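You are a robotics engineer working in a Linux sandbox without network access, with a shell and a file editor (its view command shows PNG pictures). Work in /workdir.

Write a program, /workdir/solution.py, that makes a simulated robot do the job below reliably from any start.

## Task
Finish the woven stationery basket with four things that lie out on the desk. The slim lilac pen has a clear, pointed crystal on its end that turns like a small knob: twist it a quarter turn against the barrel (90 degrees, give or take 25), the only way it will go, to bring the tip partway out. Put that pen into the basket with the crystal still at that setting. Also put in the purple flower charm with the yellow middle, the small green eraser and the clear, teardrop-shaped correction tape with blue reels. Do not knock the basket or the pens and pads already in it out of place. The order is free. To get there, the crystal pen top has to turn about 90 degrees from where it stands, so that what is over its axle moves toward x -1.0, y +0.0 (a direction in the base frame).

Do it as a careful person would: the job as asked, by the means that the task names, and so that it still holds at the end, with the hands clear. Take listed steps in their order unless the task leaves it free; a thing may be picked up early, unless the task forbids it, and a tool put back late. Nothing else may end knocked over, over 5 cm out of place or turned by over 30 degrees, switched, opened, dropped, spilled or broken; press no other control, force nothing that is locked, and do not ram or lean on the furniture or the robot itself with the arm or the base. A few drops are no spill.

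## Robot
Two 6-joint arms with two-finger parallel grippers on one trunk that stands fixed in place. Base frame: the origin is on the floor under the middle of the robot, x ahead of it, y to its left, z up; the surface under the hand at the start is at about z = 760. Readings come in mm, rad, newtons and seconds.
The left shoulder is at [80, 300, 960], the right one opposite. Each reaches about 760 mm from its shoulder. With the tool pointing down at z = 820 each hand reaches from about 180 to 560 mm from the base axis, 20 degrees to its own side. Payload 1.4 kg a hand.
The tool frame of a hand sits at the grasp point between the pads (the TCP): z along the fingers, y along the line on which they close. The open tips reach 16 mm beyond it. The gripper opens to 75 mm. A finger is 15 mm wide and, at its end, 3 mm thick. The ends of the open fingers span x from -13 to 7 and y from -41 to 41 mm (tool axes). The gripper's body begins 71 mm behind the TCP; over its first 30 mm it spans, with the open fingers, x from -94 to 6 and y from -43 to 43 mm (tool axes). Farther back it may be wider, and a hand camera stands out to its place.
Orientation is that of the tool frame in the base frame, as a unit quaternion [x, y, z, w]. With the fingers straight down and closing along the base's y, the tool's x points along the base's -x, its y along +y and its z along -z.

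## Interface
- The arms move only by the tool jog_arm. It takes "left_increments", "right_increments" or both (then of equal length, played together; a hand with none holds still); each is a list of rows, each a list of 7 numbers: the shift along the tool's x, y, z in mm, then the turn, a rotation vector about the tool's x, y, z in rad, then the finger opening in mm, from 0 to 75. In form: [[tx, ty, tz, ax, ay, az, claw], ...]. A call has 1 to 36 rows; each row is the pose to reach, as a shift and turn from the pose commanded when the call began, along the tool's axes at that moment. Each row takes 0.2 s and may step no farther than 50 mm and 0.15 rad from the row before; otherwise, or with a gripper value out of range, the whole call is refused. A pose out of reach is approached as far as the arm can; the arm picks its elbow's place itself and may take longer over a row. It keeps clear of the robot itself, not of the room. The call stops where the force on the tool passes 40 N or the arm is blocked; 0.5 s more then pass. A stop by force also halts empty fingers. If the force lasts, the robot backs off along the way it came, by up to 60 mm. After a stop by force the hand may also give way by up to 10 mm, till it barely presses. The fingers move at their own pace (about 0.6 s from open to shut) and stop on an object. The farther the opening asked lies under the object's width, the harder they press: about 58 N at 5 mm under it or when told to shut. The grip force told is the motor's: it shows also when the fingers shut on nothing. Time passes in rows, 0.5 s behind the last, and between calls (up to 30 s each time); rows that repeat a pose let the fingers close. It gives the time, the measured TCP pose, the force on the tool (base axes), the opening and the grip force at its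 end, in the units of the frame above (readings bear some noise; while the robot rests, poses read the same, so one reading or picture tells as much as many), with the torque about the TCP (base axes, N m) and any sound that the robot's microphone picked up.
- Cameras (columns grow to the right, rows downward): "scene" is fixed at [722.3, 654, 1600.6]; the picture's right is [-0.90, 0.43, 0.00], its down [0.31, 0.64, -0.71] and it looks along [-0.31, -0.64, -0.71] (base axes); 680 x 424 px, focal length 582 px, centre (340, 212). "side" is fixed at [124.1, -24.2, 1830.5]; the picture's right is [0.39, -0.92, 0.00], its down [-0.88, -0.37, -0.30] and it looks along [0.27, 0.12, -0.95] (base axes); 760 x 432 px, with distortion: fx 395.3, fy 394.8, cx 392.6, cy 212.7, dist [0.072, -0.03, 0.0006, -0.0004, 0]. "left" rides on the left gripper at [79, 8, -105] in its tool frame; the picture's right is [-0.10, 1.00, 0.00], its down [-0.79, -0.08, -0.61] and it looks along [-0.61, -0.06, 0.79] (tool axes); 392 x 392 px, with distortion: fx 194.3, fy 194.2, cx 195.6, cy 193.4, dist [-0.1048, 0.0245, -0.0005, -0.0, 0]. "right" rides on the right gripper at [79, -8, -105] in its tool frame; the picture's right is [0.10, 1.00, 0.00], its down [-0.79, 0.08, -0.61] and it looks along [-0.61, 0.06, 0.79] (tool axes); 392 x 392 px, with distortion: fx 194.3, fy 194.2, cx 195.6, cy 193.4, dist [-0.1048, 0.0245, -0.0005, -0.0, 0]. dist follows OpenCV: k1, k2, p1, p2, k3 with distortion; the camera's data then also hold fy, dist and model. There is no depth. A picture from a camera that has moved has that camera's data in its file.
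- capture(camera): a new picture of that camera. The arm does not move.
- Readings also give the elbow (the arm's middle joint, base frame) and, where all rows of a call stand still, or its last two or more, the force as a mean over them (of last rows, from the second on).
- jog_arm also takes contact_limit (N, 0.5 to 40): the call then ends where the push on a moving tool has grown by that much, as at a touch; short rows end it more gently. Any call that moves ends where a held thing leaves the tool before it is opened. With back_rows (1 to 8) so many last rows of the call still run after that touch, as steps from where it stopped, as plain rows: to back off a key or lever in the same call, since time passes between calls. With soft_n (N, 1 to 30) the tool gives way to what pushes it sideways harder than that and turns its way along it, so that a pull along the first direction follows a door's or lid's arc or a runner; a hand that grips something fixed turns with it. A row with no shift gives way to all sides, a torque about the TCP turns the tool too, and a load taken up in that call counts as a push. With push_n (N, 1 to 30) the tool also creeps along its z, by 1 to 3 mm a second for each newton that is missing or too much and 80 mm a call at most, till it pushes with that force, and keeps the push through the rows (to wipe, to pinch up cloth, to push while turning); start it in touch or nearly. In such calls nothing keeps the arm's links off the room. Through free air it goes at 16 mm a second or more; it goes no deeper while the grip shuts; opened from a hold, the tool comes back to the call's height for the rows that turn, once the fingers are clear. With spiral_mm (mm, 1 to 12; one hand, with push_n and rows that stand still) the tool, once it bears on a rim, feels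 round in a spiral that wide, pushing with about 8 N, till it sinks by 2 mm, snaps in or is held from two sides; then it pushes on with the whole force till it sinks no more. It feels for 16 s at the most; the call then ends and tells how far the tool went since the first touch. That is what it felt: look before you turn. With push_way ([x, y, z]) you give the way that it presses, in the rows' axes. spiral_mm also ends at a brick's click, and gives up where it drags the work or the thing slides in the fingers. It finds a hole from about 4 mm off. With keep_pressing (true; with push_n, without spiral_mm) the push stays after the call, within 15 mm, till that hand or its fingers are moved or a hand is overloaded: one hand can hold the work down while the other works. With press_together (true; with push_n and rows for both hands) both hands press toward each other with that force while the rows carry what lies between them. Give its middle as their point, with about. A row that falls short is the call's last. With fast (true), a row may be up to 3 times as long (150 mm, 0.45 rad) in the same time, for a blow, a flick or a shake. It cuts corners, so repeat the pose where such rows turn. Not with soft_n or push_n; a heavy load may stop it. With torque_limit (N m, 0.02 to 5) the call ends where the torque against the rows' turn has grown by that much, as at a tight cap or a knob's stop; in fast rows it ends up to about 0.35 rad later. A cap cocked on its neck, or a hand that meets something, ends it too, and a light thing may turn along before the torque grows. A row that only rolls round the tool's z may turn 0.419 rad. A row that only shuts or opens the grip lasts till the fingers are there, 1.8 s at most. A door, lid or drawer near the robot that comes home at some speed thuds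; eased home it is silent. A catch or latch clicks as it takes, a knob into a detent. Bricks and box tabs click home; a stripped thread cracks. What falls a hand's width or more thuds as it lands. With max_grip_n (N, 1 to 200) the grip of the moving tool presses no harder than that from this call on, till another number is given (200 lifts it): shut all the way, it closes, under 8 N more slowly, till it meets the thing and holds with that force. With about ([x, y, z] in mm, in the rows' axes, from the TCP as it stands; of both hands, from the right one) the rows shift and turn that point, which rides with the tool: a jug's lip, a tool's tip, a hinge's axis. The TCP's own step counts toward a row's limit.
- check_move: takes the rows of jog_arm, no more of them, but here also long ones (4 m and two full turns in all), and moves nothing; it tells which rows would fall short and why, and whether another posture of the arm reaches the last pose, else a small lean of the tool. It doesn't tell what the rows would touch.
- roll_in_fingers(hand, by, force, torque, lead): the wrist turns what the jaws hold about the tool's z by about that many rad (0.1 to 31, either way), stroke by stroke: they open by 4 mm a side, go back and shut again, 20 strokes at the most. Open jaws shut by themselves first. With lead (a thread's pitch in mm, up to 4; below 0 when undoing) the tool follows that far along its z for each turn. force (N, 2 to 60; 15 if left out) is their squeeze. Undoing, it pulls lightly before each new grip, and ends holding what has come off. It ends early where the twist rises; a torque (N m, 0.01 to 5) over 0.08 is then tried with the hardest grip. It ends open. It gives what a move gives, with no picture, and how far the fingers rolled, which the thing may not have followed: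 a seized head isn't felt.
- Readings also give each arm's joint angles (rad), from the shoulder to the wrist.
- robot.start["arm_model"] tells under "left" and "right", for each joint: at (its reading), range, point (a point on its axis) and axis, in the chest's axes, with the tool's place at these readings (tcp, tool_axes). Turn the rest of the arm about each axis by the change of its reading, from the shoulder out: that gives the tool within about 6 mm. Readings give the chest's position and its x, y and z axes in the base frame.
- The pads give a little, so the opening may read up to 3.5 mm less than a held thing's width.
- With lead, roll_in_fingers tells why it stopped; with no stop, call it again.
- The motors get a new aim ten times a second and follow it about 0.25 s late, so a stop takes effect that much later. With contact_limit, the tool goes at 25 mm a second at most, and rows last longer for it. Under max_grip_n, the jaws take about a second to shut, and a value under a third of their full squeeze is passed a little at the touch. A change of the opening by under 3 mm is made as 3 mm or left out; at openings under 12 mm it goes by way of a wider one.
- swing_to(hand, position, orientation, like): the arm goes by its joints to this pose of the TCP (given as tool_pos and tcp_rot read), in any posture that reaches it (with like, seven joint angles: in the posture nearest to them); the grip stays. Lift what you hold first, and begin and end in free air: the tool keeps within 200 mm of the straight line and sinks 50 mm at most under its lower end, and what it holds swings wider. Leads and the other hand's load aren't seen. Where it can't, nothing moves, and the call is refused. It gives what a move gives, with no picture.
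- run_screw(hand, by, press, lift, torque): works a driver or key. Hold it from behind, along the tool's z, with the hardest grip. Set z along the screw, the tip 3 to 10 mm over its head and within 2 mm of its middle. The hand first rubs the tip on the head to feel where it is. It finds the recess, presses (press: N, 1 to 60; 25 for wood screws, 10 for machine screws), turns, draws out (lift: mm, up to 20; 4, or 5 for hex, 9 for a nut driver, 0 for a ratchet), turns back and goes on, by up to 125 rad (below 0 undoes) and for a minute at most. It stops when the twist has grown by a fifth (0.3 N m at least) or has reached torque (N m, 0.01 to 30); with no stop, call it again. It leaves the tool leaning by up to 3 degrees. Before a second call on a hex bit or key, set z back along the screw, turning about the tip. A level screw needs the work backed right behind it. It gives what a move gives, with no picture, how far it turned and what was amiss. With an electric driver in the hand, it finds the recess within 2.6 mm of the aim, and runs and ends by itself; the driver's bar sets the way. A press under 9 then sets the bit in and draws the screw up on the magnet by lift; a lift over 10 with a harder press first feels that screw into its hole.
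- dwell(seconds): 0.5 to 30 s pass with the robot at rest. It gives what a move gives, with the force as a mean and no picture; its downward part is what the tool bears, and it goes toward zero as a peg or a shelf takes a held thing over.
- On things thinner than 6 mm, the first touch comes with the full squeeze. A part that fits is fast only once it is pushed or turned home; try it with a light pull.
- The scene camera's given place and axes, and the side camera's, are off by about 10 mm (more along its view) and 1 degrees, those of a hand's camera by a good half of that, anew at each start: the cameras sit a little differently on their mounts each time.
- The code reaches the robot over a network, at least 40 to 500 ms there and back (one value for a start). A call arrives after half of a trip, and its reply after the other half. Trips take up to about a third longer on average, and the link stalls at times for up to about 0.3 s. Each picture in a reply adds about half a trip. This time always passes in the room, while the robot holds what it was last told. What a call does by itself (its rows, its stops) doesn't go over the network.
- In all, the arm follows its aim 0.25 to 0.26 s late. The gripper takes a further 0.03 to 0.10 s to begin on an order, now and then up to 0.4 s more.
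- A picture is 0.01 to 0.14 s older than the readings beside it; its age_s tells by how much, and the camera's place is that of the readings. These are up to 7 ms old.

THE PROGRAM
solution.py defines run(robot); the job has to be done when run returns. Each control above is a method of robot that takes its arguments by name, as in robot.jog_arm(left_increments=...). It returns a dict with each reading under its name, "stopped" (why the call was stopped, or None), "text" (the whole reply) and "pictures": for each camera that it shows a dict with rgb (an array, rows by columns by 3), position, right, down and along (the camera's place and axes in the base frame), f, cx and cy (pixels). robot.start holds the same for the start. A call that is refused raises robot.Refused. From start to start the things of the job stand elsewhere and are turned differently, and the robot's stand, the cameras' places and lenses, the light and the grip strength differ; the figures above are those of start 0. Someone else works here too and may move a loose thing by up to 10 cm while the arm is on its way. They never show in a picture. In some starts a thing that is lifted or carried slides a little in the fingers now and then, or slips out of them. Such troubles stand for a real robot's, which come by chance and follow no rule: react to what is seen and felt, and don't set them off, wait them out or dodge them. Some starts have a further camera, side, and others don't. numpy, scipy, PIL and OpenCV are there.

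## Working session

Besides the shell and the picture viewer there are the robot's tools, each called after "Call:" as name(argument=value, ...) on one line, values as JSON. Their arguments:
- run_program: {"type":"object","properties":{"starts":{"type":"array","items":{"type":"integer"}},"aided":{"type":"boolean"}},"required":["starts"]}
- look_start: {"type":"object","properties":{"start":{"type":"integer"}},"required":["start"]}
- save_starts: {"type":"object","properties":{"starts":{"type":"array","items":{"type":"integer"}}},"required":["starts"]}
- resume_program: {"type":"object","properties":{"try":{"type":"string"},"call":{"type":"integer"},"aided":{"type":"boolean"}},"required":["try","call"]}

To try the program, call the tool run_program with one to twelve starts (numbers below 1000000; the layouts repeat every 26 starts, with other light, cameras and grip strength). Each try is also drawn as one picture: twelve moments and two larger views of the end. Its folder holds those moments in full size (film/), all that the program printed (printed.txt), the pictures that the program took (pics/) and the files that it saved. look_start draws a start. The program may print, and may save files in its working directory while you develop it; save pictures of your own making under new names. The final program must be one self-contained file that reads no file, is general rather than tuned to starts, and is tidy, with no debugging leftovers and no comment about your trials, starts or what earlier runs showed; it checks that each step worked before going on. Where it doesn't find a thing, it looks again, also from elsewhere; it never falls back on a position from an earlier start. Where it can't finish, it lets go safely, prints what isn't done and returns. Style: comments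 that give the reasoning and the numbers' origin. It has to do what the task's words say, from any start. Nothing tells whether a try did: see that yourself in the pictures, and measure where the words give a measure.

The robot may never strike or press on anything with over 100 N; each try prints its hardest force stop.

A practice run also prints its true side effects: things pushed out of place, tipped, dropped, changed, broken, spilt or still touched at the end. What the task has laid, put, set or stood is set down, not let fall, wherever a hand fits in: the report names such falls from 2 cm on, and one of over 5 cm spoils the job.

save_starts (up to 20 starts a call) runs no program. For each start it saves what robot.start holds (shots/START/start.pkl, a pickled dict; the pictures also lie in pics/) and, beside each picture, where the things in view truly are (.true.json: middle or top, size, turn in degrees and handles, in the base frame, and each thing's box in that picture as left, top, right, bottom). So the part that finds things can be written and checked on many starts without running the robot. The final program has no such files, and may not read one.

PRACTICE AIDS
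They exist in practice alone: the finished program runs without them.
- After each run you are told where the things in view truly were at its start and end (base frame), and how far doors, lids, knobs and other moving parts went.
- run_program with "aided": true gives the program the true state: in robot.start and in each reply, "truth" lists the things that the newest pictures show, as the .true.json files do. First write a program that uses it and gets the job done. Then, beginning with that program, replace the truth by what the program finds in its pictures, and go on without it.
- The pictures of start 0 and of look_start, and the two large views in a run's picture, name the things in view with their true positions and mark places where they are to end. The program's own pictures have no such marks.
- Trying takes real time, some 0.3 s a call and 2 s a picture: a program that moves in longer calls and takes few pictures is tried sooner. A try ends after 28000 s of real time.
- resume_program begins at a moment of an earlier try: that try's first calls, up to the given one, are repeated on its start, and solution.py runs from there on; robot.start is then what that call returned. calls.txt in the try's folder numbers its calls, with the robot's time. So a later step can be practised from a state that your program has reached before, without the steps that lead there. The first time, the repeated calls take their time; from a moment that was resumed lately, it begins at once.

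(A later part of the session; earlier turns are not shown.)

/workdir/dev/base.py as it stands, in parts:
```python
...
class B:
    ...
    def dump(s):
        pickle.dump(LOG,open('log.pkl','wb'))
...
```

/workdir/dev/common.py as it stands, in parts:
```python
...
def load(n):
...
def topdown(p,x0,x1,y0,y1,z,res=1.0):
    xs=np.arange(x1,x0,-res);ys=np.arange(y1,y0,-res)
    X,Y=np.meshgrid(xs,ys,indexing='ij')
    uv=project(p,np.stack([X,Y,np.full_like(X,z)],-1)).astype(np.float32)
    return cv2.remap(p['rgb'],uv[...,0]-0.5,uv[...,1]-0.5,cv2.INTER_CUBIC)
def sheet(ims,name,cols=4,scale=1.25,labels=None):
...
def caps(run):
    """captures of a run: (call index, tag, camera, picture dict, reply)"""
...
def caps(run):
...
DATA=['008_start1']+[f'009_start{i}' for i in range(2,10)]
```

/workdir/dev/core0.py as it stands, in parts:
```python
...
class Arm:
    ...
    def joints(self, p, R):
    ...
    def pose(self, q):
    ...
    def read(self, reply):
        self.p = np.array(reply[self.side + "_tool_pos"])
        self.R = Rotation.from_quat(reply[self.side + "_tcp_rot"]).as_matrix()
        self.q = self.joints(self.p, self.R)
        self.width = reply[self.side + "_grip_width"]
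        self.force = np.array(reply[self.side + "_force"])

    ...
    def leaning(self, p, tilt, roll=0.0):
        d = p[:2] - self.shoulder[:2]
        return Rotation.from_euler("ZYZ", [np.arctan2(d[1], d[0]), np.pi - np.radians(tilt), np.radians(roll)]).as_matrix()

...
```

```bash
cd /workdir; cat > dev/see.py <<'E'
import cv2
import numpy as np
from scipy import ndimage
UP = np.array([0.0, 0.0, 1.0])
DESK = 760.0

class View:
    def __init__(self, picture, shift=np.zeros(3)):
        self.axes = np.array([picture["right"], picture["down"], picture["along"]])
        self.position = np.array(picture["position"]) + shift @ self.axes
        self.focal = np.array([picture["f"], picture.get("fy", picture["f"])])
        self.centre = np.array([picture["cx"], picture["cy"]]) - 0.5
        self.dist = picture.get("dist", np.zeros(5))
        r, g, b = np.moveaxis(np.log(cv2.GaussianBlur(picture["rgb"].astype(np.float32), (0, 0), 0.9) + 6), -1, 0)
        self.tints = np.dstack([(r + b) / 2 - g, b - r, g])

    def pixels(self, points):
        c = (points - self.position) @ self.axes.T
        n = c[..., :2] / np.maximum(c[..., 2:], 1e-3)
        r2 = np.minimum((n * n).sum(-1, keepdims=True), 4)
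        return self.centre + self.focal * n * (1 + self.dist[0] * r2 + self.dist[1] * r2 * r2)

    def sample(self, points):
        uv = np.clip(self.pixels(points), -9, 999).astype(np.float32)
        return cv2.remap(self.tints, uv, None, cv2.INTER_LINEAR, borderValue=(np.nan,) * 3)

def grid(centre, half, step=1.0):
    s = np.arange(-half, half + step / 2, step)
    return centre + np.dstack([*np.meshgrid(s, s, indexing="ij"), np.zeros((len(s),) * 2)])

def disc(radius):
    return cv2.getStructuringElement(cv2.MORPH_ELLIPSE, (2 * radius + 1,) * 2)

def blobs(mask):
    labels, _ = ndimage.label(ndimage.binary_fill_holes(cv2.morphologyEx(mask.astype(np.uint8), cv2.MORPH_CLOSE, disc(3))))
    for i, box in enumerate(ndimage.find_objects(labels), 1):
        cells = np.argwhere(labels[box] == i) + [box[0].start, box[1].start]
        if len(cells) > 120:
            middle = cells.mean(0)
            spread, axes = np.linalg.eigh(np.cov(cells.T))
            yield cells - middle, middle, axes[:, 1], np.sqrt(12 * spread[1]), np.sqrt(12 * spread[0])

def mean_at(plane, cell, radius=3):
    return cv2.getRectSubPix(plane, (2 * radius + 1,) * 2, (float(cell[1]), float(cell[0]))).mean()

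def find(view, name, centre, half, basket):
    points = grid(np.array([*centre[:2], DESK + (4 if name == "pen" else 8)]), half)
    tints = view.sample(points)
    seen = np.isfinite(tints[..., 0]) & (points[..., 0] < basket[0] - 50) & (points[..., 0] > 150)
    for z in (770, 840, 920):
        s = np.clip((z - points[..., 2:]) / (view.position[2] - points[..., 2:]), 0, 1)
        seen &= np.linalg.norm((points + s * (view.position - points) - basket)[..., :2], axis=-1) > 170
    if not seen.any(): return []
    dark = seen & (tints[..., 2] <= np.median(tints[seen, 2]))
    purple, blue, bright = cv2.split(np.where(seen[..., None], tints - np.median(tints[dark], 0), 0).astype(np.float32))
    found = []
    if name == "eraser":
        for cells, middle, axis, length, width in blobs(purple < -0.3):
            found.append((max(abs(np.log(length / 35)), abs(np.log(width / 24))), middle, axis, length, width))
    elif name == "charm":
        for cells, middle, axis, length, width in blobs(purple > 0.06):
            petal = np.angle(((cells @ [1, 1j]) ** 5).sum()) / 5
            found.append((max(abs(np.log(length / 40)), abs(np.log(width / 40))), middle, np.array([np.cos(petal), np.sin(petal)]), length, width))
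    elif name == "pen":
        for cells, middle, axis, length, width in blobs(purple > 0.11):
            ends = [mean_at(bright, middle + s * (length / 2 + 17) * axis) - mean_at(bright, middle + s * (length / 2 + 17) * axis, 14) for s in (1, -1)]
            found.append((max(abs(np.log(length / 108)), abs(np.log(width / 8)) / 2), middle, axis * np.sign(ends[0] - ends[1]), length, width, np.round(ends,2)))
    else:
        blue = np.minimum(blue, cv2.morphologyEx(blue, cv2.MORPH_TOPHAT, disc(16)) + 0.05)
        hub = np.pad(disc(4), 6).astype(np.float32)
        ring = (disc(10) - np.pad(disc(6), 4)).astype(np.float32)
        reel = cv2.filter2D(0.6 * blue - bright, -1, hub / hub.sum() - ring / ring.sum())
        for cells, middle, axis, length, width in blobs((blue > 0.33) & (abs(purple) < 0.1)):
            near = np.where(np.linalg.norm(np.indices(reel.shape).T - middle, axis=-1).T < 35, reel, 0)
            cell = np.array(np.unravel_index(near.argmax(), near.shape))
            found.append((max(abs(np.log(length / 50)), abs(np.log(width / 14))) / 2, cell, axis * np.sign(axis @ (middle - cell)), length, width, near.max(), np.linalg.norm(middle - cell), len(cells)))
    return [(f[0], points[0, 0] + [*f[1], 0]) + f[2:] for f in sorted(found, key=lambda f: f[0])]
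E
cat > dev/t3.py <<'E'
import sys; sys.path.insert(0,'dev')
from common import *
from see import *
import time
np.set_printoptions(precision=2,suppress=True,linewidth=200)
N={'flower charm':'charm','marbled eraser':'eraser','correction tape':'tape','lilac crystal pen':'pen'}
out=[]
for d in DATA:
    A=caps(d); T0={t['name']:t for t in A[0][4]['truth']}; bas=np.array(T0['woven basket']['centre'])
    C=[c for c in A if not c[1].startswith(('survey','basket')) and c[0]>0]
    for k,c in enumerate(C):
        name=c[1].rsplit(' ',1)[0]
        T={t['name']:t for t in c[4]['truth']}
        if name not in T: continue
        ce=np.array(T['correction tape supply reel' if 'tape' in name else name]['centre'])
        if 'pen' in name: ce=ce-[0,14,0]
        F=find(View(c[3]),N[name],ce,150,bas)
        if not F: out.append((N[name],d,k%2,'none'));continue
        f=F[0]
        out.append((N[name],d[-6:],k%2,'%.2f'%f[0],np.round(f[1]-ce)[:2],round((np.degrees(np.arctan2(f[2][1],f[2][0]))-T[name]['yaw'])%(72 if 'charm' in name else 180 if 'eras' in name else 360)),*[np.round(x,2) for x in f[3:]],['%.2f'%g[0] for g in F[1:2]]))
for o in sorted(out,key=lambda o:o[:3]): print(*o)
E
python dev/t3.py
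```

```text
charm start1 0 0.13 [2. 6.] 40 45.67 43.83 []
charm start1 1 0.15 [5. 8.] 40 46.5 44.44 []
charm start2 0 0.08 [-8. -7.] 43 43.34 41.11 []
charm start2 1 0.11 [-6. -4.] 42 44.52 40.09 ['1.22']
charm start3 0 0.13 [ 3. 12.] 43 45.44 42.74 []
charm start3 1 0.15 [5. 9.] 44 46.66 42.9 ['0.84']
charm start4 0 0.11 [ 1. -1.] 42 44.72 42.65 []
charm start4 1 0.14 [-2. -2.] 41 45.8 42.43 ['0.92']
charm start5 0 0.11 [-7. -5.] 41 44.8 42.61 []
charm start5 1 0.13 [-9. -2.] 41 45.71 41.82 []
charm start6 0 0.08 [-3.  4.] 38 43.21 41.46 ['0.84']
charm start6 1 0.06 [-2.  3.] 39 42.43 41.02 ['0.99']
charm start7 0 0.12 [-2.  6.] 39 44.89 43.3 []
charm start7 1 0.28 [-3.  1.] 39 53.12 44.51 []
charm start8 0 0.08 [-1. -2.] 42 43.52 41.93 ['1.20']
charm start8 1 0.09 [-1. -1.] 42 43.75 41.2 ['1.24']
charm start9 0 0.11 [ -0. -15.] 35 44.56 42.47 ['0.99']
charm start9 1 0.15 [ -2. -14.] 35 46.25 43.48 ['0.54']
eraser start1 0 0.12 [ 3. -4.] 98 36.03 27.0 []
eraser start1 1 0.17 [ 4. -4.] 99 36.07 28.35 []
eraser start2 0 0.11 [ 0. -8.] 98 35.85 26.78 []
eraser start2 1 0.08 [-0. -4.] 96 36.26 25.91 []
eraser start3 0 0.14 [-10.   2.] 105 35.02 27.49 []
eraser start3 1 0.15 [-7.  6.] 104 36.07 27.82 []
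eraser start4 0 0.12 [3. 2.] 96 37.15 26.96 []
eraser start4 1 0.09 [0. 0.] 95 37.51 26.31 []
eraser start5 0 0.10 [ 3. -6.] 94 36.53 26.65 []
eraser start5 1 0.09 [ 2. -5.] 94 37.46 26.2 []
eraser start6 0 0.08 [-4. -2.] 94 35.36 25.89 []
eraser start6 1 0.04 [-3. -3.] 93 35.57 24.94 []
eraser start7 0 0.14 [-9. -3.] 98 35.87 27.52 []
eraser start7 1 0.13 [-8. -3.] 97 36.36 27.28 []
eraser start8 0 0.07 [3. 6.] 97 35.78 25.82 []
eraser start8 1 0.07 [2. 6.] 96 36.07 25.78 []
eraser start9 0 0.09 [ 4. -2.] 91 38.15 26.11 []
eraser start9 1 0.15 [ 1. -1.] 90 37.81 27.81 []
pen start1 0 0.23 [  2. -19.] 269 135.95 11.35 [-0.04  0.53] []
pen start1 1 0.26 [  1. -15.] 269 139.7 11.11 [-0.06  0.81] []
pen start2 0 0.21 [-1.  1.] 269 133.35 11.43 [-0.11  0.62] []
pen start2 1 0.21 [-4. -1.] 269 132.68 11.17 [-0.05  0.72] []
pen start3 0 0.23 [-11. -20.] 266 135.51 12.31 [-0.07  0.51] []
pen start3 1 0.20 [-10. -21.] 265 131.98 11.46 [-0.03  0.81] []
pen start4 0 0.21 [ -1. -25.] 268 133.43 11.5 [-0.03  0.68] []
pen start4 1 0.19 [ -1. -24.] 268 131.16 10.65 [0.02 0.88] []
pen start5 0 0.25 [-5. -0.] 265 138.58 11.56 [-0.07  0.6 ] []
pen start5 1 0.24 [-5. -1.] 265 137.74 11.56 [-0.05  0.68] []
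pen start6 0 0.17 [  1. -10.] 273 126.68 11.26 [-0.02  0.68] ['1.61']
pen start6 1 0.12 [  2. -15.] 272 120.36 10.11 [-0.02  0.73] ['1.35']
pen start7 0 0.18 [-5. -1.] 268 124.58 11.37 [-0.11  0.64] ['0.99']
pen start7 1 0.15 [-5. -4.] 268 120.07 10.89 [-0.09  0.74] []
pen start8 0 0.17 [-4. -5.] 269 128.35 11.18 [-0.08  0.67] []
pen start8 1 0.17 [-3. -6.] 269 127.81 10.31 [-0.   0.7] []
pen start9 0 0.24 [-7. -3.] 268 137.38 11.81 [-0.09  0.56] []
pen start9 1 0.23 [-6. -4.] 267 135.78 11.3 [-0.03  0.66] []
tape start1 0 0.17 [-7. -3.] 78 40.37 19.58 0.88 27.83 673 []
tape start1 1 0.21 [-5. -3.] 85 51.09 21.12 0.9 24.81 855 []
tape start2 0 0.16 [ 2. -5.] 80 36.66 15.06 0.67 25.69 441 []
tape start2 1 0.13 [-1. -5.] 82 38.36 17.05 0.8 24.12 477 []
tape start3 0 0.13 [6. 7.] 74 38.61 13.98 0.74 26.16 417 []
tape start3 1 0.05 [8. 7.] 79 46.87 12.72 0.87 19.16 501 []
tape start4 0 0.03 [-5.  3.] 81 51.72 14.76 0.83 22.26 644 []
tape start4 1 0.12 [-3.  4.] 76 46.47 17.66 0.91 25.65 545 []
tape start5 0 0.06 [ 4. -2.] 76 56.05 15.11 0.74 16.9 604 []
tape start5 1 0.08 [ 2. -3.] 77 58.4 16.34 0.83 14.86 649 []
tape start6 0 0.07 [-4. -1.] 84 57.15 14.49 0.82 14.76 604 []
tape start6 1 0.07 [-3. -1.] 87 55.84 16.01 0.88 8.69 697 []
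tape start7 0 0.05 [ 3. -4.] 80 45.65 12.63 0.58 21.19 485 []
tape start7 1 0.06 [-1. -4.] 80 44.0 12.71 0.64 18.68 478 []
tape start8 0 0.09 [3. 1.] 84 54.62 16.6 0.75 11.57 705 []
tape start8 1 0.09 [1. 1.] 84 54.57 16.8 0.85 10.2 727 ['0.21']
tape start9 0 0.24 [-7.  8.] 75 31.04 14.53 0.46 24.8 370 []
tape start9 1 0.24 [-6.  6.] 76 30.95 14.32 0.67 22.94 332 []
```

```bash
cd /workdir; cat > dev/t1.py <<'E'
import sys; sys.path.insert(0,'dev')
from common import *
ims=[];lab=[]
for d in DATA[1:]:
    C=[c for c in caps(d) if c[1].startswith(('lilac')) and c[0]>0]
    c=C[1]
    T={t['name']:t for t in c[4]['truth']}
    ce=np.array(T['lilac crystal pen']['centre'])
    im=topdown(c[3],ce[0]-22,ce[0]+18,ce[1]-160,ce[1]+60,764,0.25)
    im=np.clip(im*(60/np.median(im)),0,255).astype(np.uint8)
    for s in range(-60,161,10): cv2.line(im,(int((s+60)*4),0),(int((s+60)*4),14 if s%50==0 else 7),(255,255,0),1)
    ims.append(im)
sheet(ims,'a.png',2,1)
E
python dev/t1.py; cat shots/0/pics/*side.true.json | python -c "
import json,sys
for t in json.load(sys.stdin)['things']:
    if 'pen' in t['name'] and ('lilac' in t['name'] or 'crystal' in t['name']): print(t)"
```

```text
{'name': 'lilac crystal pen', 'centre': [330.0, -23.0, 764.0], 'size': [7.0, 7.0, 81.0], 'yaw': 0.0, 'tilt': 89, 'foot_top_z': [760.0, 769.0], 'box': [410, 262, 439, 276]}
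{'name': 'crystal pen top', 'centre': [331.0, -111.0, 766.0], 'moves': 'turns', 'axis': [0.0, -1.0, 0.02], 'pivot': [330.0, -50.0, 765.0], 'now': 0.0, 'shut_open': [0.0, 180.0], 'box': [438, 273, 470, 287]}
```

View /workdir/view/a.png

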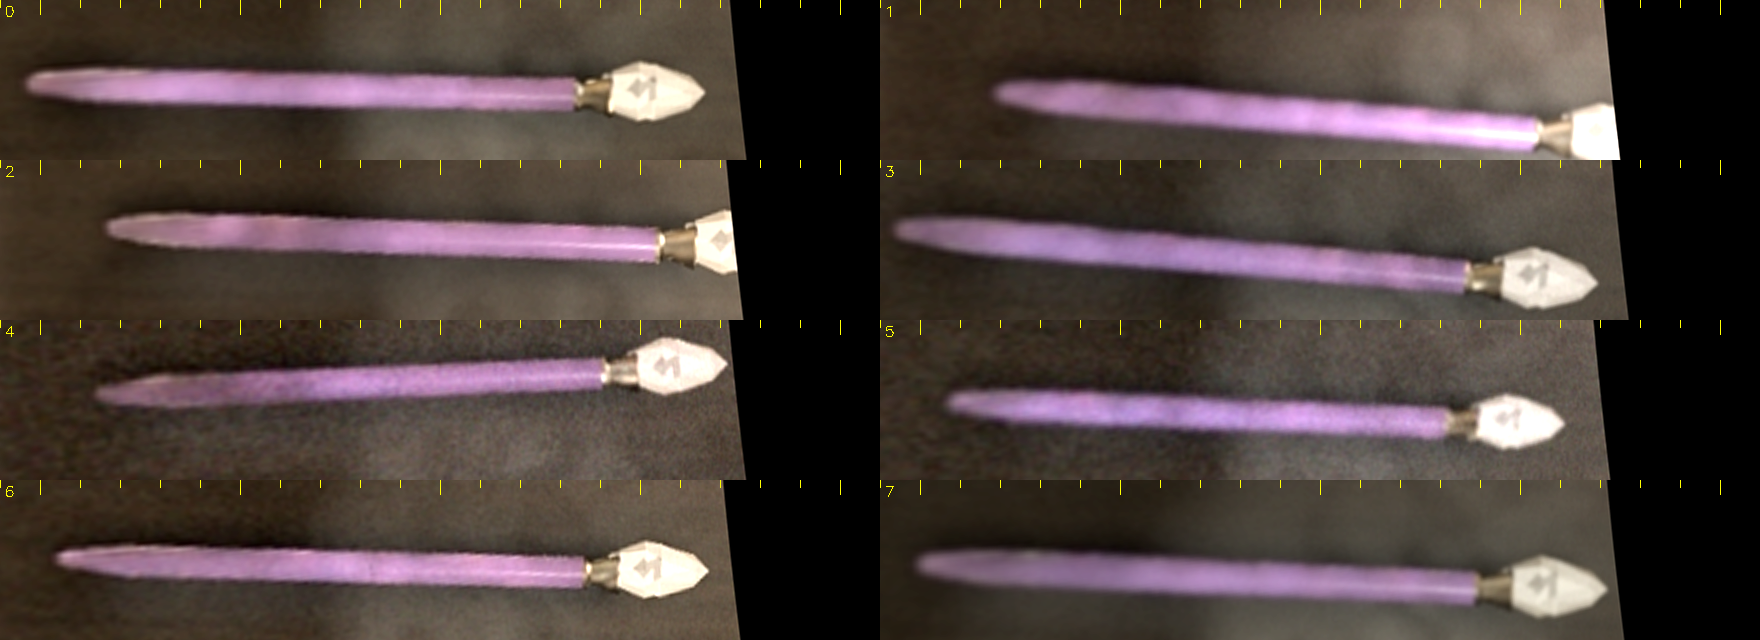

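```bash
cd /workdir; cat > dev/t4.py <<'E'
import sys; sys.path.insert(0,'dev')
from common import *
from see import *
from scipy.optimize import minimize
from scipy.spatial.transform import Rotation
np.set_printoptions(precision=1,suppress=True,linewidth=200)
S=[]
for d in DATA:
    A=caps(d)
    for side in ('left','right'):
        C=[c for c in A if c[2]==side and (c[1].startswith(('survey','basket')) or c[0]==0)]
        V=[View(c[3]) for c in C]
        r=C[-1][4];p=np.array(r[side+'_tool_pos']);R=Rotation.from_quat(r[side+'_tcp_rot']).as_matrix()
        v=V[-1]
        v.position=(v.position-p)@R; v.axes=v.axes@R
        v.tints=np.mean([x.tints for x in V],0)
        S.append((d,side,v))
        print(d,side,v.position,v.axes[2]*100,v.axes[0]*100,v.focal,r[side+'_grip_width'])
pickle.dump(S,open('dev/fingers.pkl','wb'))
ims=[]
for d,side,v in S[4:12]:
    g=v.tints[...,2];im=np.clip((g-g.min())/(np.percentile(g,98)-g.min())*255,0,255).astype(np.uint8)
    im=cv2.cvtColor(cv2.resize(im,None,fx=2,fy=2,interpolation=cv2.INTER_CUBIC),cv2.COLOR_GRAY2RGB)
    for s in (1,-1):
        for a,b in (((-3,37.5,14),(-48,37.5,-48)),((5,40.5,14),(5,63,-52))):
            for P in np.linspace(a,b,8)*[1,s,1]:
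                uv=v.pixels(P)*2+0.5; cv2.circle(im,tuple(int(x) for x in uv),2,(255,0,0),-1)
    ims.append(im[290:640])
sheet(ims,'a.png',2,1)
E
python dev/t4.py
```

```text
008_start1 left [  79.5    8.7 -105.9] [-60.9  -5.9  79.1] [-9.7 99.5 -0.1] [194.3 194.2] 75.0
008_start1 right [  78.9   -7.7 -105. ] [-61.    5.9  79. ] [ 9.6 99.5  0. ] [194.3 194.2] 75.0
009_start2 left [  78.6    8.5 -106.4] [-61.   -6.2  79. ] [-10.1  99.5  -0.1] [194.3 194.2] 75.0
009_start2 right [  79.5   -6.1 -103.1] [-60.8   6.2  79.1] [ 9.5 99.5 -0.5] [194.3 194.2] 75.0
009_start3 left [  79.5    7.6 -105.4] [-61.1  -5.8  79. ] [-9.6 99.5 -0.2] [194.3 194.2] 74.9
009_start3 right [  79.4   -7.4 -105. ] [-60.8   6.   79.2] [ 9.7 99.5 -0.1] [194.3 194.2] 74.9
009_start4 left [  79.8    8.3 -105.1] [-60.8  -5.9  79.2] [-9.8 99.5 -0.1] [194.3 194.2] 75.1
009_start4 right [  79.1   -7.6 -104.1] [-61.1   6.2  78.9] [ 9.9 99.5 -0.1] [194.3 194.2] 75.1
009_start5 left [  78.4    8.5 -105.9] [-61.  -6.  79.] [-9.7 99.5  0. ] [194.3 194.2] 75.0
009_start5 right [  79.3   -7.8 -104.7] [-60.9   6.2  79.1] [ 9.6 99.5 -0.4] [194.3 194.2] 75.0
009_start6 left [  79.3    8.  -105.6] [-60.9  -6.1  79.1] [-9.9 99.5  0.1] [194.3 194.2] 75.0
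009_start6 right [  78.8   -7.9 -104.9] [-61.   6.  79.] [ 9.7 99.5 -0. ] [194.3 194.2] 75.0
009_start7 left [  78.7    7.6 -105.4] [-61.  -6.  79.] [-9.8 99.5 -0. ] [194.3 194.2] 75.0
009_start7 right [  77.6   -7.2 -101. ] [-60.9   6.3  79.1] [ 9.9 99.5 -0.4] [194.3 194.2] 75.0
009_start8 left [  79.5    8.  -105.2] [-60.9  -5.7  79.1] [-9.7 99.5 -0.3] [194.3 194.2] 74.9
009_start8 right [  78.9   -7.7 -104.8] [-60.8   6.   79.2] [ 9.9 99.5 -0. ] [194.3 194.2] 74.9
009_start9 left [  78.8    7.6 -106.1] [-60.7  -6.   79.2] [-9.6 99.5  0.2] [194.3 194.2] 75.0
009_start9 right [  79.4   -7.5 -105.1] [-61.    5.9  79. ] [ 9.7 99.5  0.1] [194.3 194.2] 75.0
```

View /workdir/view/a.png

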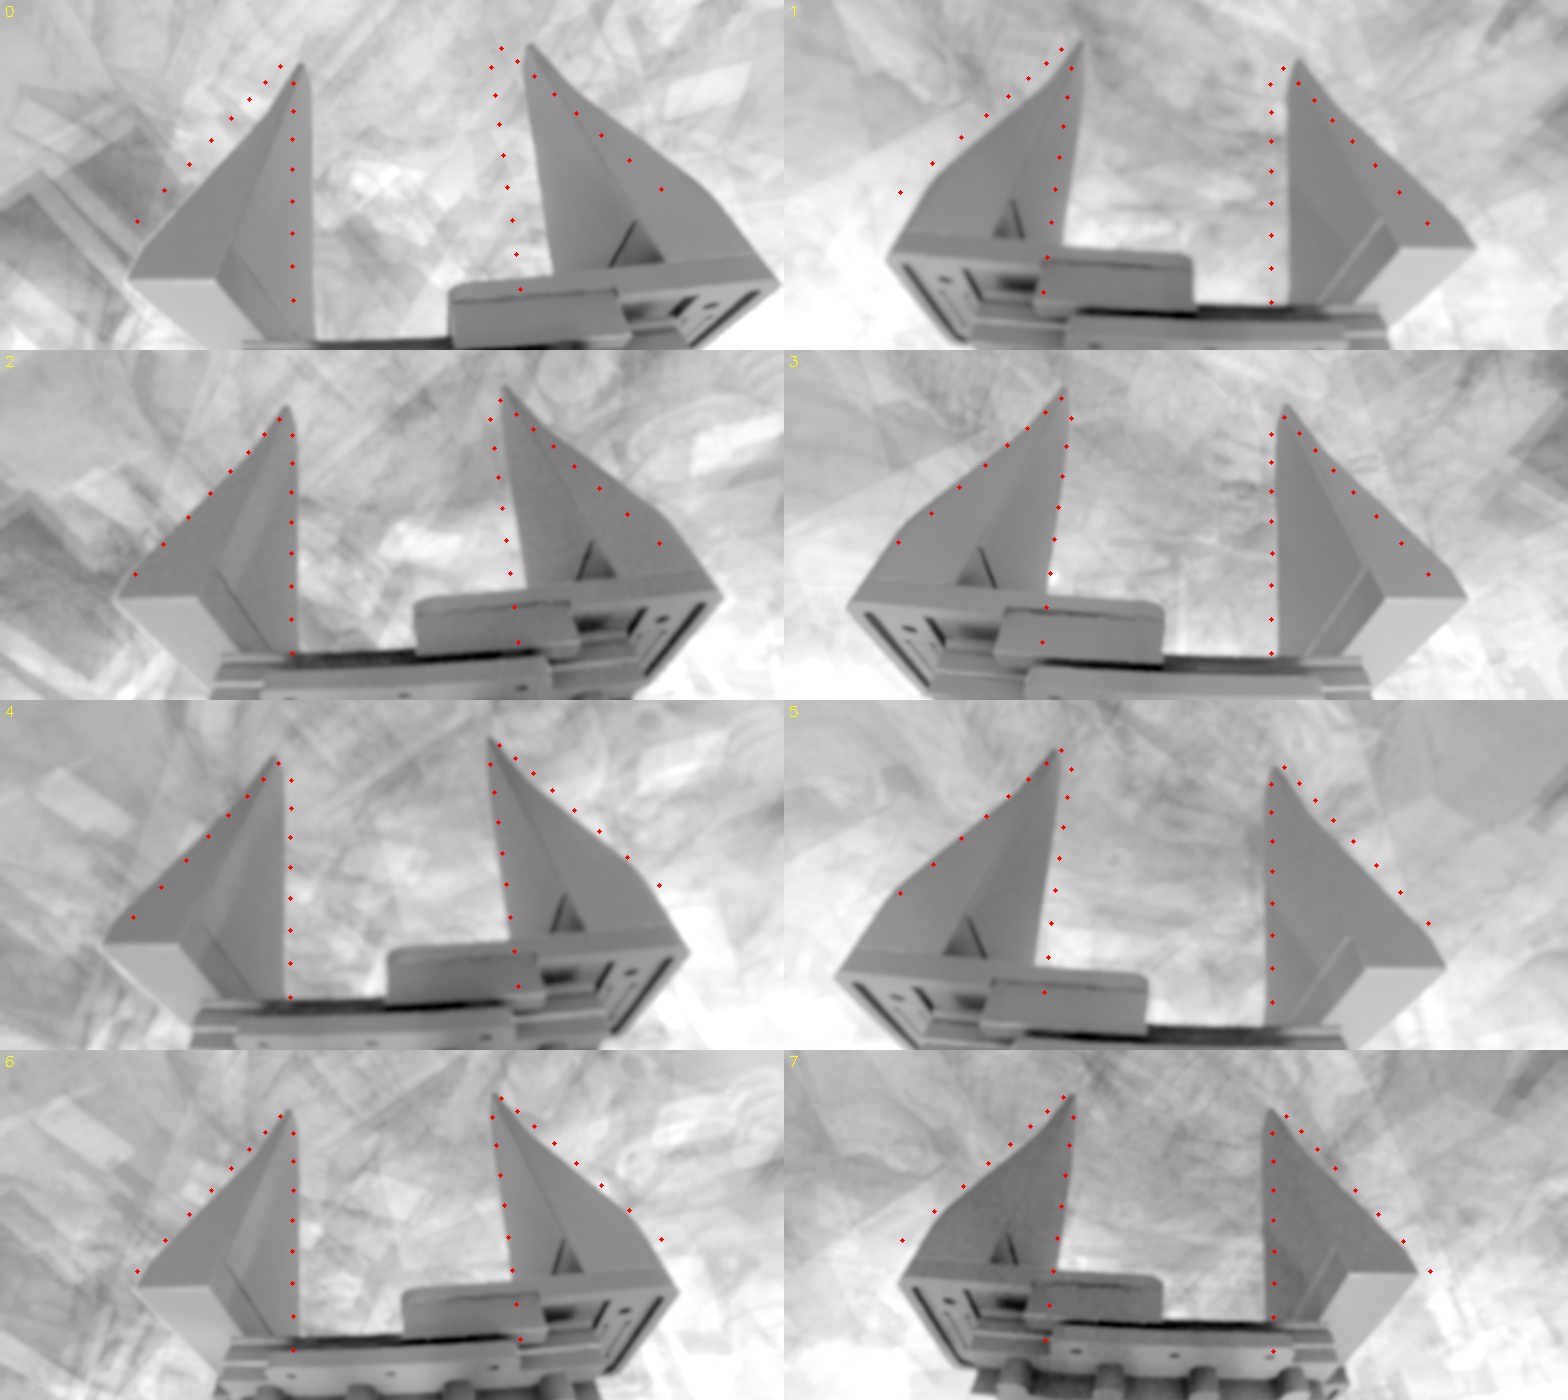

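```bash
cd /workdir; cat > dev/t5.py <<'E'
import sys; sys.path.insert(0,'dev')
from common import *
from see import *
from scipy.optimize import minimize
np.set_printoptions(precision=1,suppress=True,linewidth=200)
S=pickle.load(open('dev/fingers.pkl','rb'))
from scipy.spatial.transform import Rotation
for d,side,v in S:
    s=1 if side=='left' else -1
    v.position=np.array([79.2,7.9*s,-105.3])
def edges(m):
    z=np.linspace(12,-36,25);zk=[-36,-20,0,12]
    inner=np.c_[np.interp(z,zk,m[:4]),37.5+0*z,z]; outer=np.c_[5.5+0*z,np.interp(z,zk,m[4:]),z]
    return np.array([e*[1,s,1] for s in (1,-1) for e in (inner,outer)])
def score(v,E,shift,gap=1.5):
    uv=v.pixels(E-shift)
    t=np.gradient(uv,axis=1);n=t[...,::-1]*[1,-1];n/=np.linalg.norm(n,axis=-1,keepdims=True)
    n*=np.sign(n[...,:1].mean(1,keepdims=True))*np.array([-1,1,1,-1])[:,None,None]*gap
    f=lambda p:ndimage.map_coordinates(v.tints[...,2],[p[...,1],p[...,0]],order=1)
    return (f(uv+n)-f(uv-n)).mean()
m=np.array([-39,-28,-13,-4.5, 57.5,52,45.3,41.2])
sh=[None]*len(S)
for it in range(4):
    E=edges(m)
    for i,(d,side,v) in enumerate(S):
        x=np.zeros(3) if sh[i] is None else sh[i]
        for gap in ((12,6,3,1.5) if it==0 else (3,1.5)):
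            x=minimize(lambda x:-score(v,E,x,gap),x,method='Nelder-Mead',options=dict(initial_simplex=x+np.vstack([np.zeros(3),np.eye(3)*gap]),xatol=0.05,fatol=1e-4)).x
        sh[i]=x
    sh=np.array(sh);print('mean',sh.mean(0),'sd',sh.std(0),np.mean([score(v,E,x) for (d,side,v),x in zip(S,sh)]))
    c=sh-sh.mean(0)
    m=minimize(lambda m:-np.mean([score(v,edges(m),x,2) for (d,side,v),x in zip(S,c)]),m,method='Powell',options=dict(xtol=0.05,ftol=1e-4,direc=np.eye(8)*0.5)).x
    print(m); sh=list(c)
E=edges(m)
for (d,side,v),x in zip(S,sh): print(d,side,x,'%.2f'%score(v,E,x))
ims=[]
for (d,side,v),x in list(zip(S,sh))[4:8]:
    g=v.tints[...,2];im=np.clip((g-g.min())/(np.percentile(g,98)-g.min())*255,0,255).astype(np.uint8)
    im=cv2.cvtColor(cv2.resize(im,None,fx=2,fy=2,interpolation=cv2.INTER_CUBIC),cv2.COLOR_GRAY2RGB)
    for P in list(E[:,::2].reshape(-1,3))+[[3,38.5,16],[3,-38.5,16]]:
        uv=v.pixels(P-x)*2+0.5; cv2.circle(im,tuple(int(round(x)) for x in uv),1,(255,0,0),-1)
    ims.append(im[290:640])
sheet(ims,'a.png',2,1)
E
python dev/t5.py
```

```text
mean [ 1.  -0.9  1.2] sd [4.7 3.2 5.9] 0.42648408
[-37.2 -29.  -15.7  -3.6  56.9  49.7  43.6  42.1]
mean [-0.1 -0.9  0.4] sd [4.7 3.2 6. ] 0.4651812
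[-37.2 -28.8 -16.1  -3.6  56.9  49.7  43.6  42.1]
mean [-0.1 -0.8  0.4] sd [4.8 3.2 6. ] 0.46502388
[-37.2 -28.8 -16.2  -3.6  56.9  49.7  43.6  42.1]
mean [-0.1 -0.8  0.5] sd [4.7 3.2 6. ] 0.4650545
[-37.1 -28.9 -16.1  -3.4  56.9  49.7  43.6  42.1]
008_start1 left [ 4.8 -2.2  8.6] 0.42
008_start1 right [-8.5  3.9  6.6] 0.37
009_start2 left [ 3.   2.1 -1.1] 0.43
009_start2 right [ 0.9 -0.9 -1.6] 0.32
009_start3 left [-2.8 -8.3  8. ] 0.42
009_start3 right [-2.1 -4.2  0.8] 0.34
009_start4 left [-3.4 -1.9  0.7] 0.35
009_start4 right [-4.1  0.6  1.7] 0.37
009_start5 left [-2.2  3.7  0.3] 0.34
009_start5 right [0.1 4.3 3.8] 0.37
009_start6 left [ 3.3  0.9 -5.5] 0.38
009_start6 right [ 5.6  1.4 -9.8] 0.36
009_start7 left [-11.2  -0.9   6.2] 0.37
009_start7 right [  5.4  -1.4 -13.4] 0.29
009_start8 left [ 1.5 -3.9 -3. ] 0.39
009_start8 right [ 4.7  1.8 -8.7] 0.33
009_start9 left [-0.6  2.5  3.1] 0.42
009_start9 right [5.4 2.5 3.1] 0.38
```

View /workdir/view/a.png

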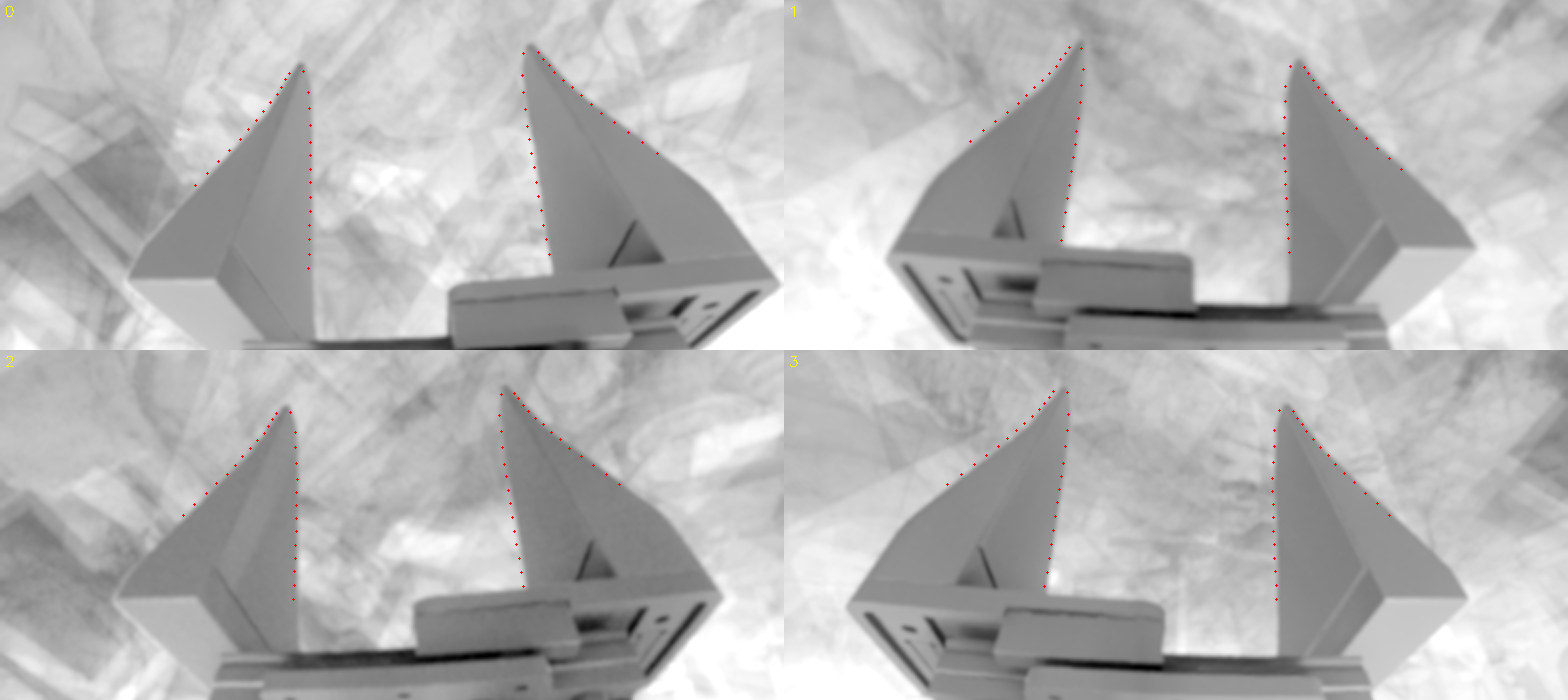

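```bash
cd /workdir; cat >> dev/t5.py <<'E'
pickle.dump({(d,side):x for (d,side,v),x in zip(S,sh)},open('dev/shift.pkl','wb'))
E
python dev/t5.py >/dev/null
cat >> dev/common.py <<'E'
def calview(d,c):
    from see import View
    from scipy.spatial.transform import Rotation
    x=pickle.load(open('/workdir/dev/shift.pkl','rb'))[d,c[2]]
    v=View(c[3]);v.position=v.position+Rotation.from_quat(c[4][c[2]+'_tcp_rot']).as_matrix()@x
    return v
E
cat > dev/t6.py <<'E'
import sys; sys.path.insert(0,'dev')
from common import *
from see import *
np.set_printoptions(precision=0,suppress=True,linewidth=200)
N={'flower charm':'charm','marbled eraser':'eraser','correction tape':'tape','lilac crystal pen':'pen'}
ims=[]
for d in DATA:
    A=caps(d); T0={t['name']:t for t in A[0][4]['truth']}; bas=np.array(T0['woven basket']['centre'])
    C=[c for c in A if not c[1].startswith(('survey','basket')) and c[0]>0]
    line=d
    for k,c in enumerate(C):
        name=c[1].rsplit(' ',1)[0]
        T={t['name']:t for t in c[4]['truth']}
        ce=np.array(T['correction tape supply reel' if 'tape' in name else name]['centre'])
        if 'pen' in name: ce=ce-[0,25,0]
        f=find(calview(d,c),N[name],ce,150,bas)[0]
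        line+=' %s %3.0f %3.0f'%(N[name][0],*(f[1]-ce)[:2])+(' L%.0f'%f[3] if N[name] in('pen',) else '')+' |'
    print(line)
    if d in DATA[2:4]:
      for c in A:
        if c[1].startswith('basket'):
            v=calview(d,c);t=np.nan_to_num(v.sample(grid(np.array([*bas[:2],828]),240,1.25)))[::-1,::-1]
            im=np.repeat(np.clip(60-t[...,1:2]*200,0,255).astype(np.uint8),3,2)
            cv2.circle(im,(192,192),int(196/1.25),(255,0,0),1);ims.append(im)
sheet(ims,'a.png',4,1)
E
python dev/t6.py
```

```text
008_start1 c  -3  -1 | c  -2  -0 | e  -3   2 | e  -2   3 | t   0  -1 | t   0   0 | p  -1  -1 L132 | p  -3   2 L133 |
009_start2 c  -6  -5 | c  -3  -2 | e  -2  -6 | e  -3  -2 | t   3  -6 | t   0  -5 | p  -0  10 L136 | p  -3  10 L134 |
009_start3 c  -5  14 | c  -2  12 | e  -2  -2 | e   0   1 | t   3   4 | t   5   4 | p  -7  -7 L135 | p  -6  -8 L131 |
009_start4 c   4  -3 | c   1  -4 | e   5   5 | e   3   3 | t  -3   0 | t  -1   2 | p  -2 -10 L132 | p  -1  -9 L129 |
009_start5 c  -4  -7 | c  -5  -5 | e   1  -2 | e  -1  -2 | t   5   3 | t   3   2 | p  -9   9 L136 | p  -9   8 L134 |
009_start6 c  -4   5 | c  -2   4 | e  -5  -3 | e  -4  -3 | t  -4   2 | t  -3   1 | p  -0  -1 L134 | p   1  -5 L128 |
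009_start7 c  -1  -3 | c  -2  -3 | e  -1   1 | e  -0   1 | t   2  -4 | t  -1  -5 | p  -5  10 L134 | p  -5   9 L131 |
009_start8 c  -3  -6 | c  -3  -5 | e   0   3 | e  -1   3 | t   3   4 | t   2   3 | p  -6   5 L134 | p  -6   5 L136 |
009_start9 c   2 -16 | c   1 -13 | e   6  -0 | e   3   1 | t  -8   1 | t  -7  -2 | p -10   2 L135 | p  -8  -0 L133 |
```

View /workdir/view/a.png

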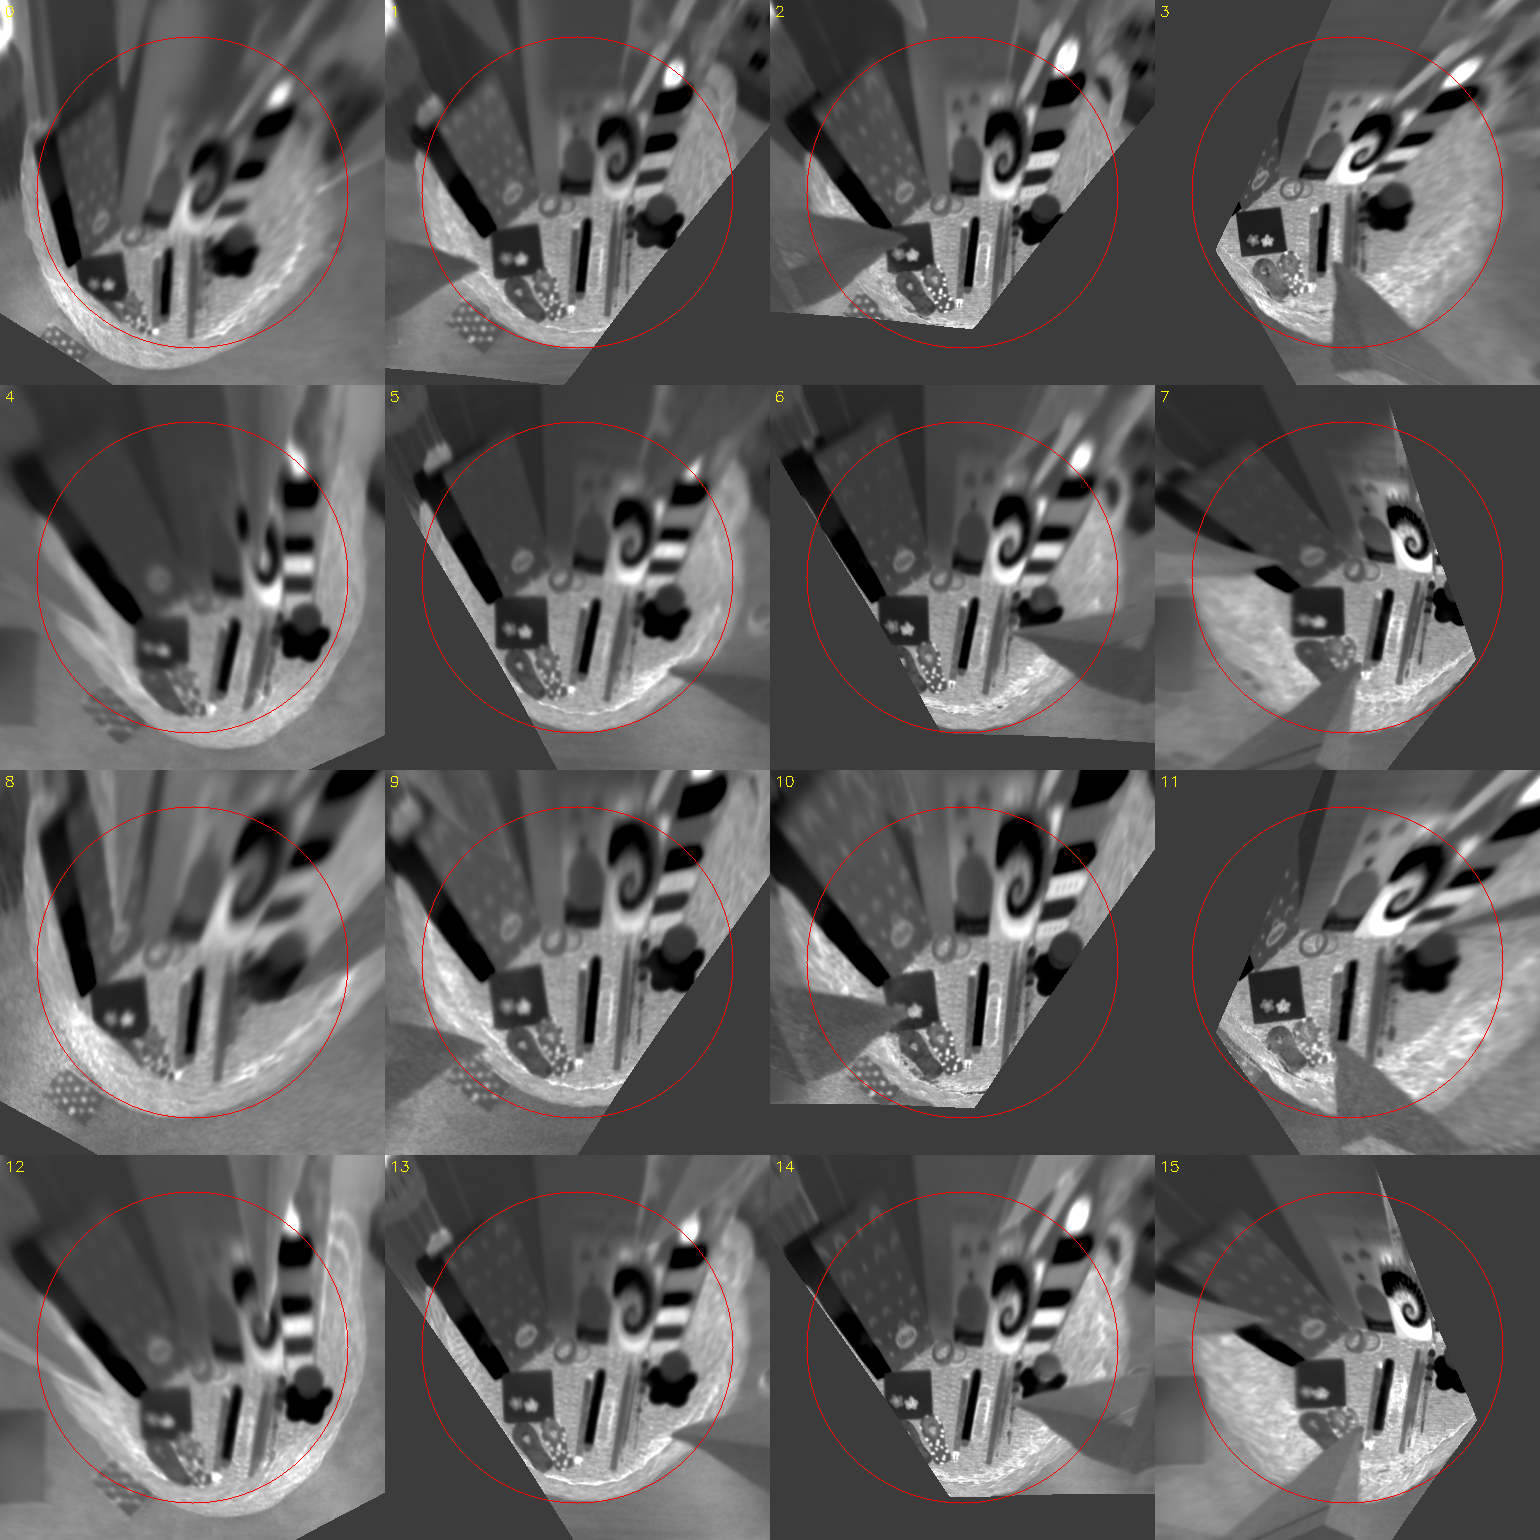

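```bash
cd /workdir; cat > dev/t7.py <<'E'
import sys; sys.path.insert(0,'dev')
from common import *
from see import *
import core0, copy
from scipy.optimize import least_squares
from scipy.spatial.transform import Rotation
np.set_printoptions(precision=1,suppress=True,linewidth=200)
N={'flower charm':'charm','marbled eraser':'eraser','correction tape supply reel':'tape','lilac crystal pen':'pen'}
class Fake:
    def __init__(s,st): s.start=st
    def swing_to(s,**k): return s.start
ALL=[]
for d in DATA:
    A=caps(d); T0={t['name']:t for t in A[0][4]['truth']}; bas=np.array(T0['woven basket']['centre'])
    for side in ('left','right'):
        arm=core0.Arm(Fake(A[0][4]),side); obs=[]
        for c in A:
            if c[2]!=side or c[0]==0: continue
            v=calview(d,c);T={t['name']:t for t in c[4]['truth']}
            arm.read(c[4])
            for name,n in N.items():
                if name not in T: continue
                ce=np.array(T[name]['centre'])-([0,25,0] if n=='pen' else 0)
                F=find(v,n,ce,110,bas)
                if F and F[0][0]<(0.26 if n in('pen','tape') else .17) and np.linalg.norm(F[0][1]-ce)<45 and v.pixels(ce)[1]<170 and (n!='pen' or F[0][3]>122):
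                    ce[2]=F[0][1][2];obs.append((v,arm.q,ce,v.pixels(F[0][1]),n))
            if c[1].startswith('basket'):
                ce=np.array([bas[0]-29,bas[1]+88,778]);g=grid(ce,90);t=np.nan_to_num(v.sample(g))
                for cells,mid,ax,l,w in blobs(t[...,0]<-0.11):
                    if 66<w and l<88: obs.append((v,arm.q,ce,v.pixels(g[0,0]+[*mid,0]),'mint'))
        def res(x,prior=True):
            r=[]
            for v,q,X,uv,n in obs:
                p0,R0=arm.pose(q);p1,R1=arm.pose(q+np.radians(x))
                r+=list(v.pixels(p0+R0@R1.T@(X-p1))-uv)
            return np.r_[r,x/3] if prior else np.array(r)
        x=least_squares(res,np.zeros(6),loss='soft_l1').x
        p=np.array([bas[0]-20,bas[1],790.]);q=arm.joints(p,arm.leaning(p,50,-90*arm.sign))
        print(d,side,len(obs),sum(o[4]=='mint' for o in obs),'rms %.1f -> %.1f'%(res(0*x,0).std(),res(x,0).std()),x,'tcp err at basket',arm.pose(q+np.radians(x))[0]-arm.pose(q)[0])
        ALL.append((d,side,x))
pickle.dump(ALL,open('dev/joff.pkl','wb'))
E
python dev/t7.py
```

```text
008_start1 left 6 0 rms 2.1 -> 0.7 [-0.8 -1.7  1.7 -1.9  1.   0.9] tcp err at basket [ 1.1 -8.1 12. ]
008_start1 right 5 0 rms 1.9 -> 0.9 [-0.8  1.6 -2.1  1.7  1.2 -1.9] tcp err at basket [-0.5 -6.3 -9.5]
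009_start2 left 7 0 rms 8.5 -> 2.4 [-1.7  1.4 -2.3  2.1  4.1  2.3] tcp err at basket [-2.3 -7.5 -9.5]
009_start2 right 5 0 rms 5.6 -> 2.0 [-4.1 -0.  -0.8  2.3  4.4 -6.2] tcp err at basket [  7.3 -35.3  -1.8]
009_start3 left 7 1 rms 5.3 -> 3.3 [-0.7  0.4 -2.3  1.2  0.4  2.2] tcp err at basket [-2.5 -6.8  7.4]
009_start3 right 5 0 rms 7.7 -> 1.9 [-0.5 -0.6 -1.9  2.7  1.4 -6.9] tcp err at basket [-1.1 -3.2  9. ]
009_start4 left 12 0 rms 5.9 -> 2.5 [-0.5  1.2 -3.   4.1  0.2  2.5] tcp err at basket [-9.5 -2.2 -6.7]
009_start4 right 5 0 rms 5.2 -> 0.9 [ 0.1 -3.5  3.3 -3.   0.9 -1.6] tcp err at basket [ 3.6  5.7 26.3]
009_start5 left 8 0 rms 5.1 -> 2.5 [-1.   1.5 -1.9  1.5  2.6 -0.9] tcp err at basket [-0.7 -5.  -9.2]
009_start5 right 5 0 rms 4.0 -> 1.8 [ 0.2  4.  -2.5 -0.2 -1.7 -0.5] tcp err at basket [  1.1  -2.3 -29. ]
009_start6 left 9 3 rms 3.6 -> 1.7 [-0.1 -1.2  0.5 -0.3  0.4 -3.7] tcp err at basket [ 3.4 -1.5 12.5]
009_start6 right 9 2 rms 3.6 -> 1.3 [-0.3 -1.3  1.3 -1.4  0.3  1.8] tcp err at basket [ 3.1 -2.1 10.7]
009_start7 left 4 0 rms 2.1 -> 0.5 [ 0.4  1.3 -0.7 -0.3 -0.4  0.1] tcp err at basket [ 1.7  3.1 -8.2]
009_start7 right 6 0 rms 5.0 -> 3.0 [  3.1  13.  -11.3   6.3  -4.4   3.2] tcp err at basket [-17.4  17.9 -89. ]
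009_start8 left 7 0 rms 2.6 -> 2.0 [ 1.3 -1.3  0.2  0.9 -1.7  3.8] tcp err at basket [ 2.5 11.   8.6]
009_start8 right 7 0 rms 2.4 -> 0.9 [-0.6  0.9 -0.5  0.  -0.1 -2.6] tcp err at basket [ 1.6 -7.8 -8.7]
009_start9 left 7 1 rms 8.3 -> 3.2 [ 0.1  0.1 -1.3  2.7  2.  -5.6] tcp err at basket [5.5 5.9 1.7]
009_start9 right 6 0 rms 4.1 -> 0.7 [-0.6  0.  -1.   0.7 -0.5 -3.1] tcp err at basket [ 5.1 -7.2  2.8]
```

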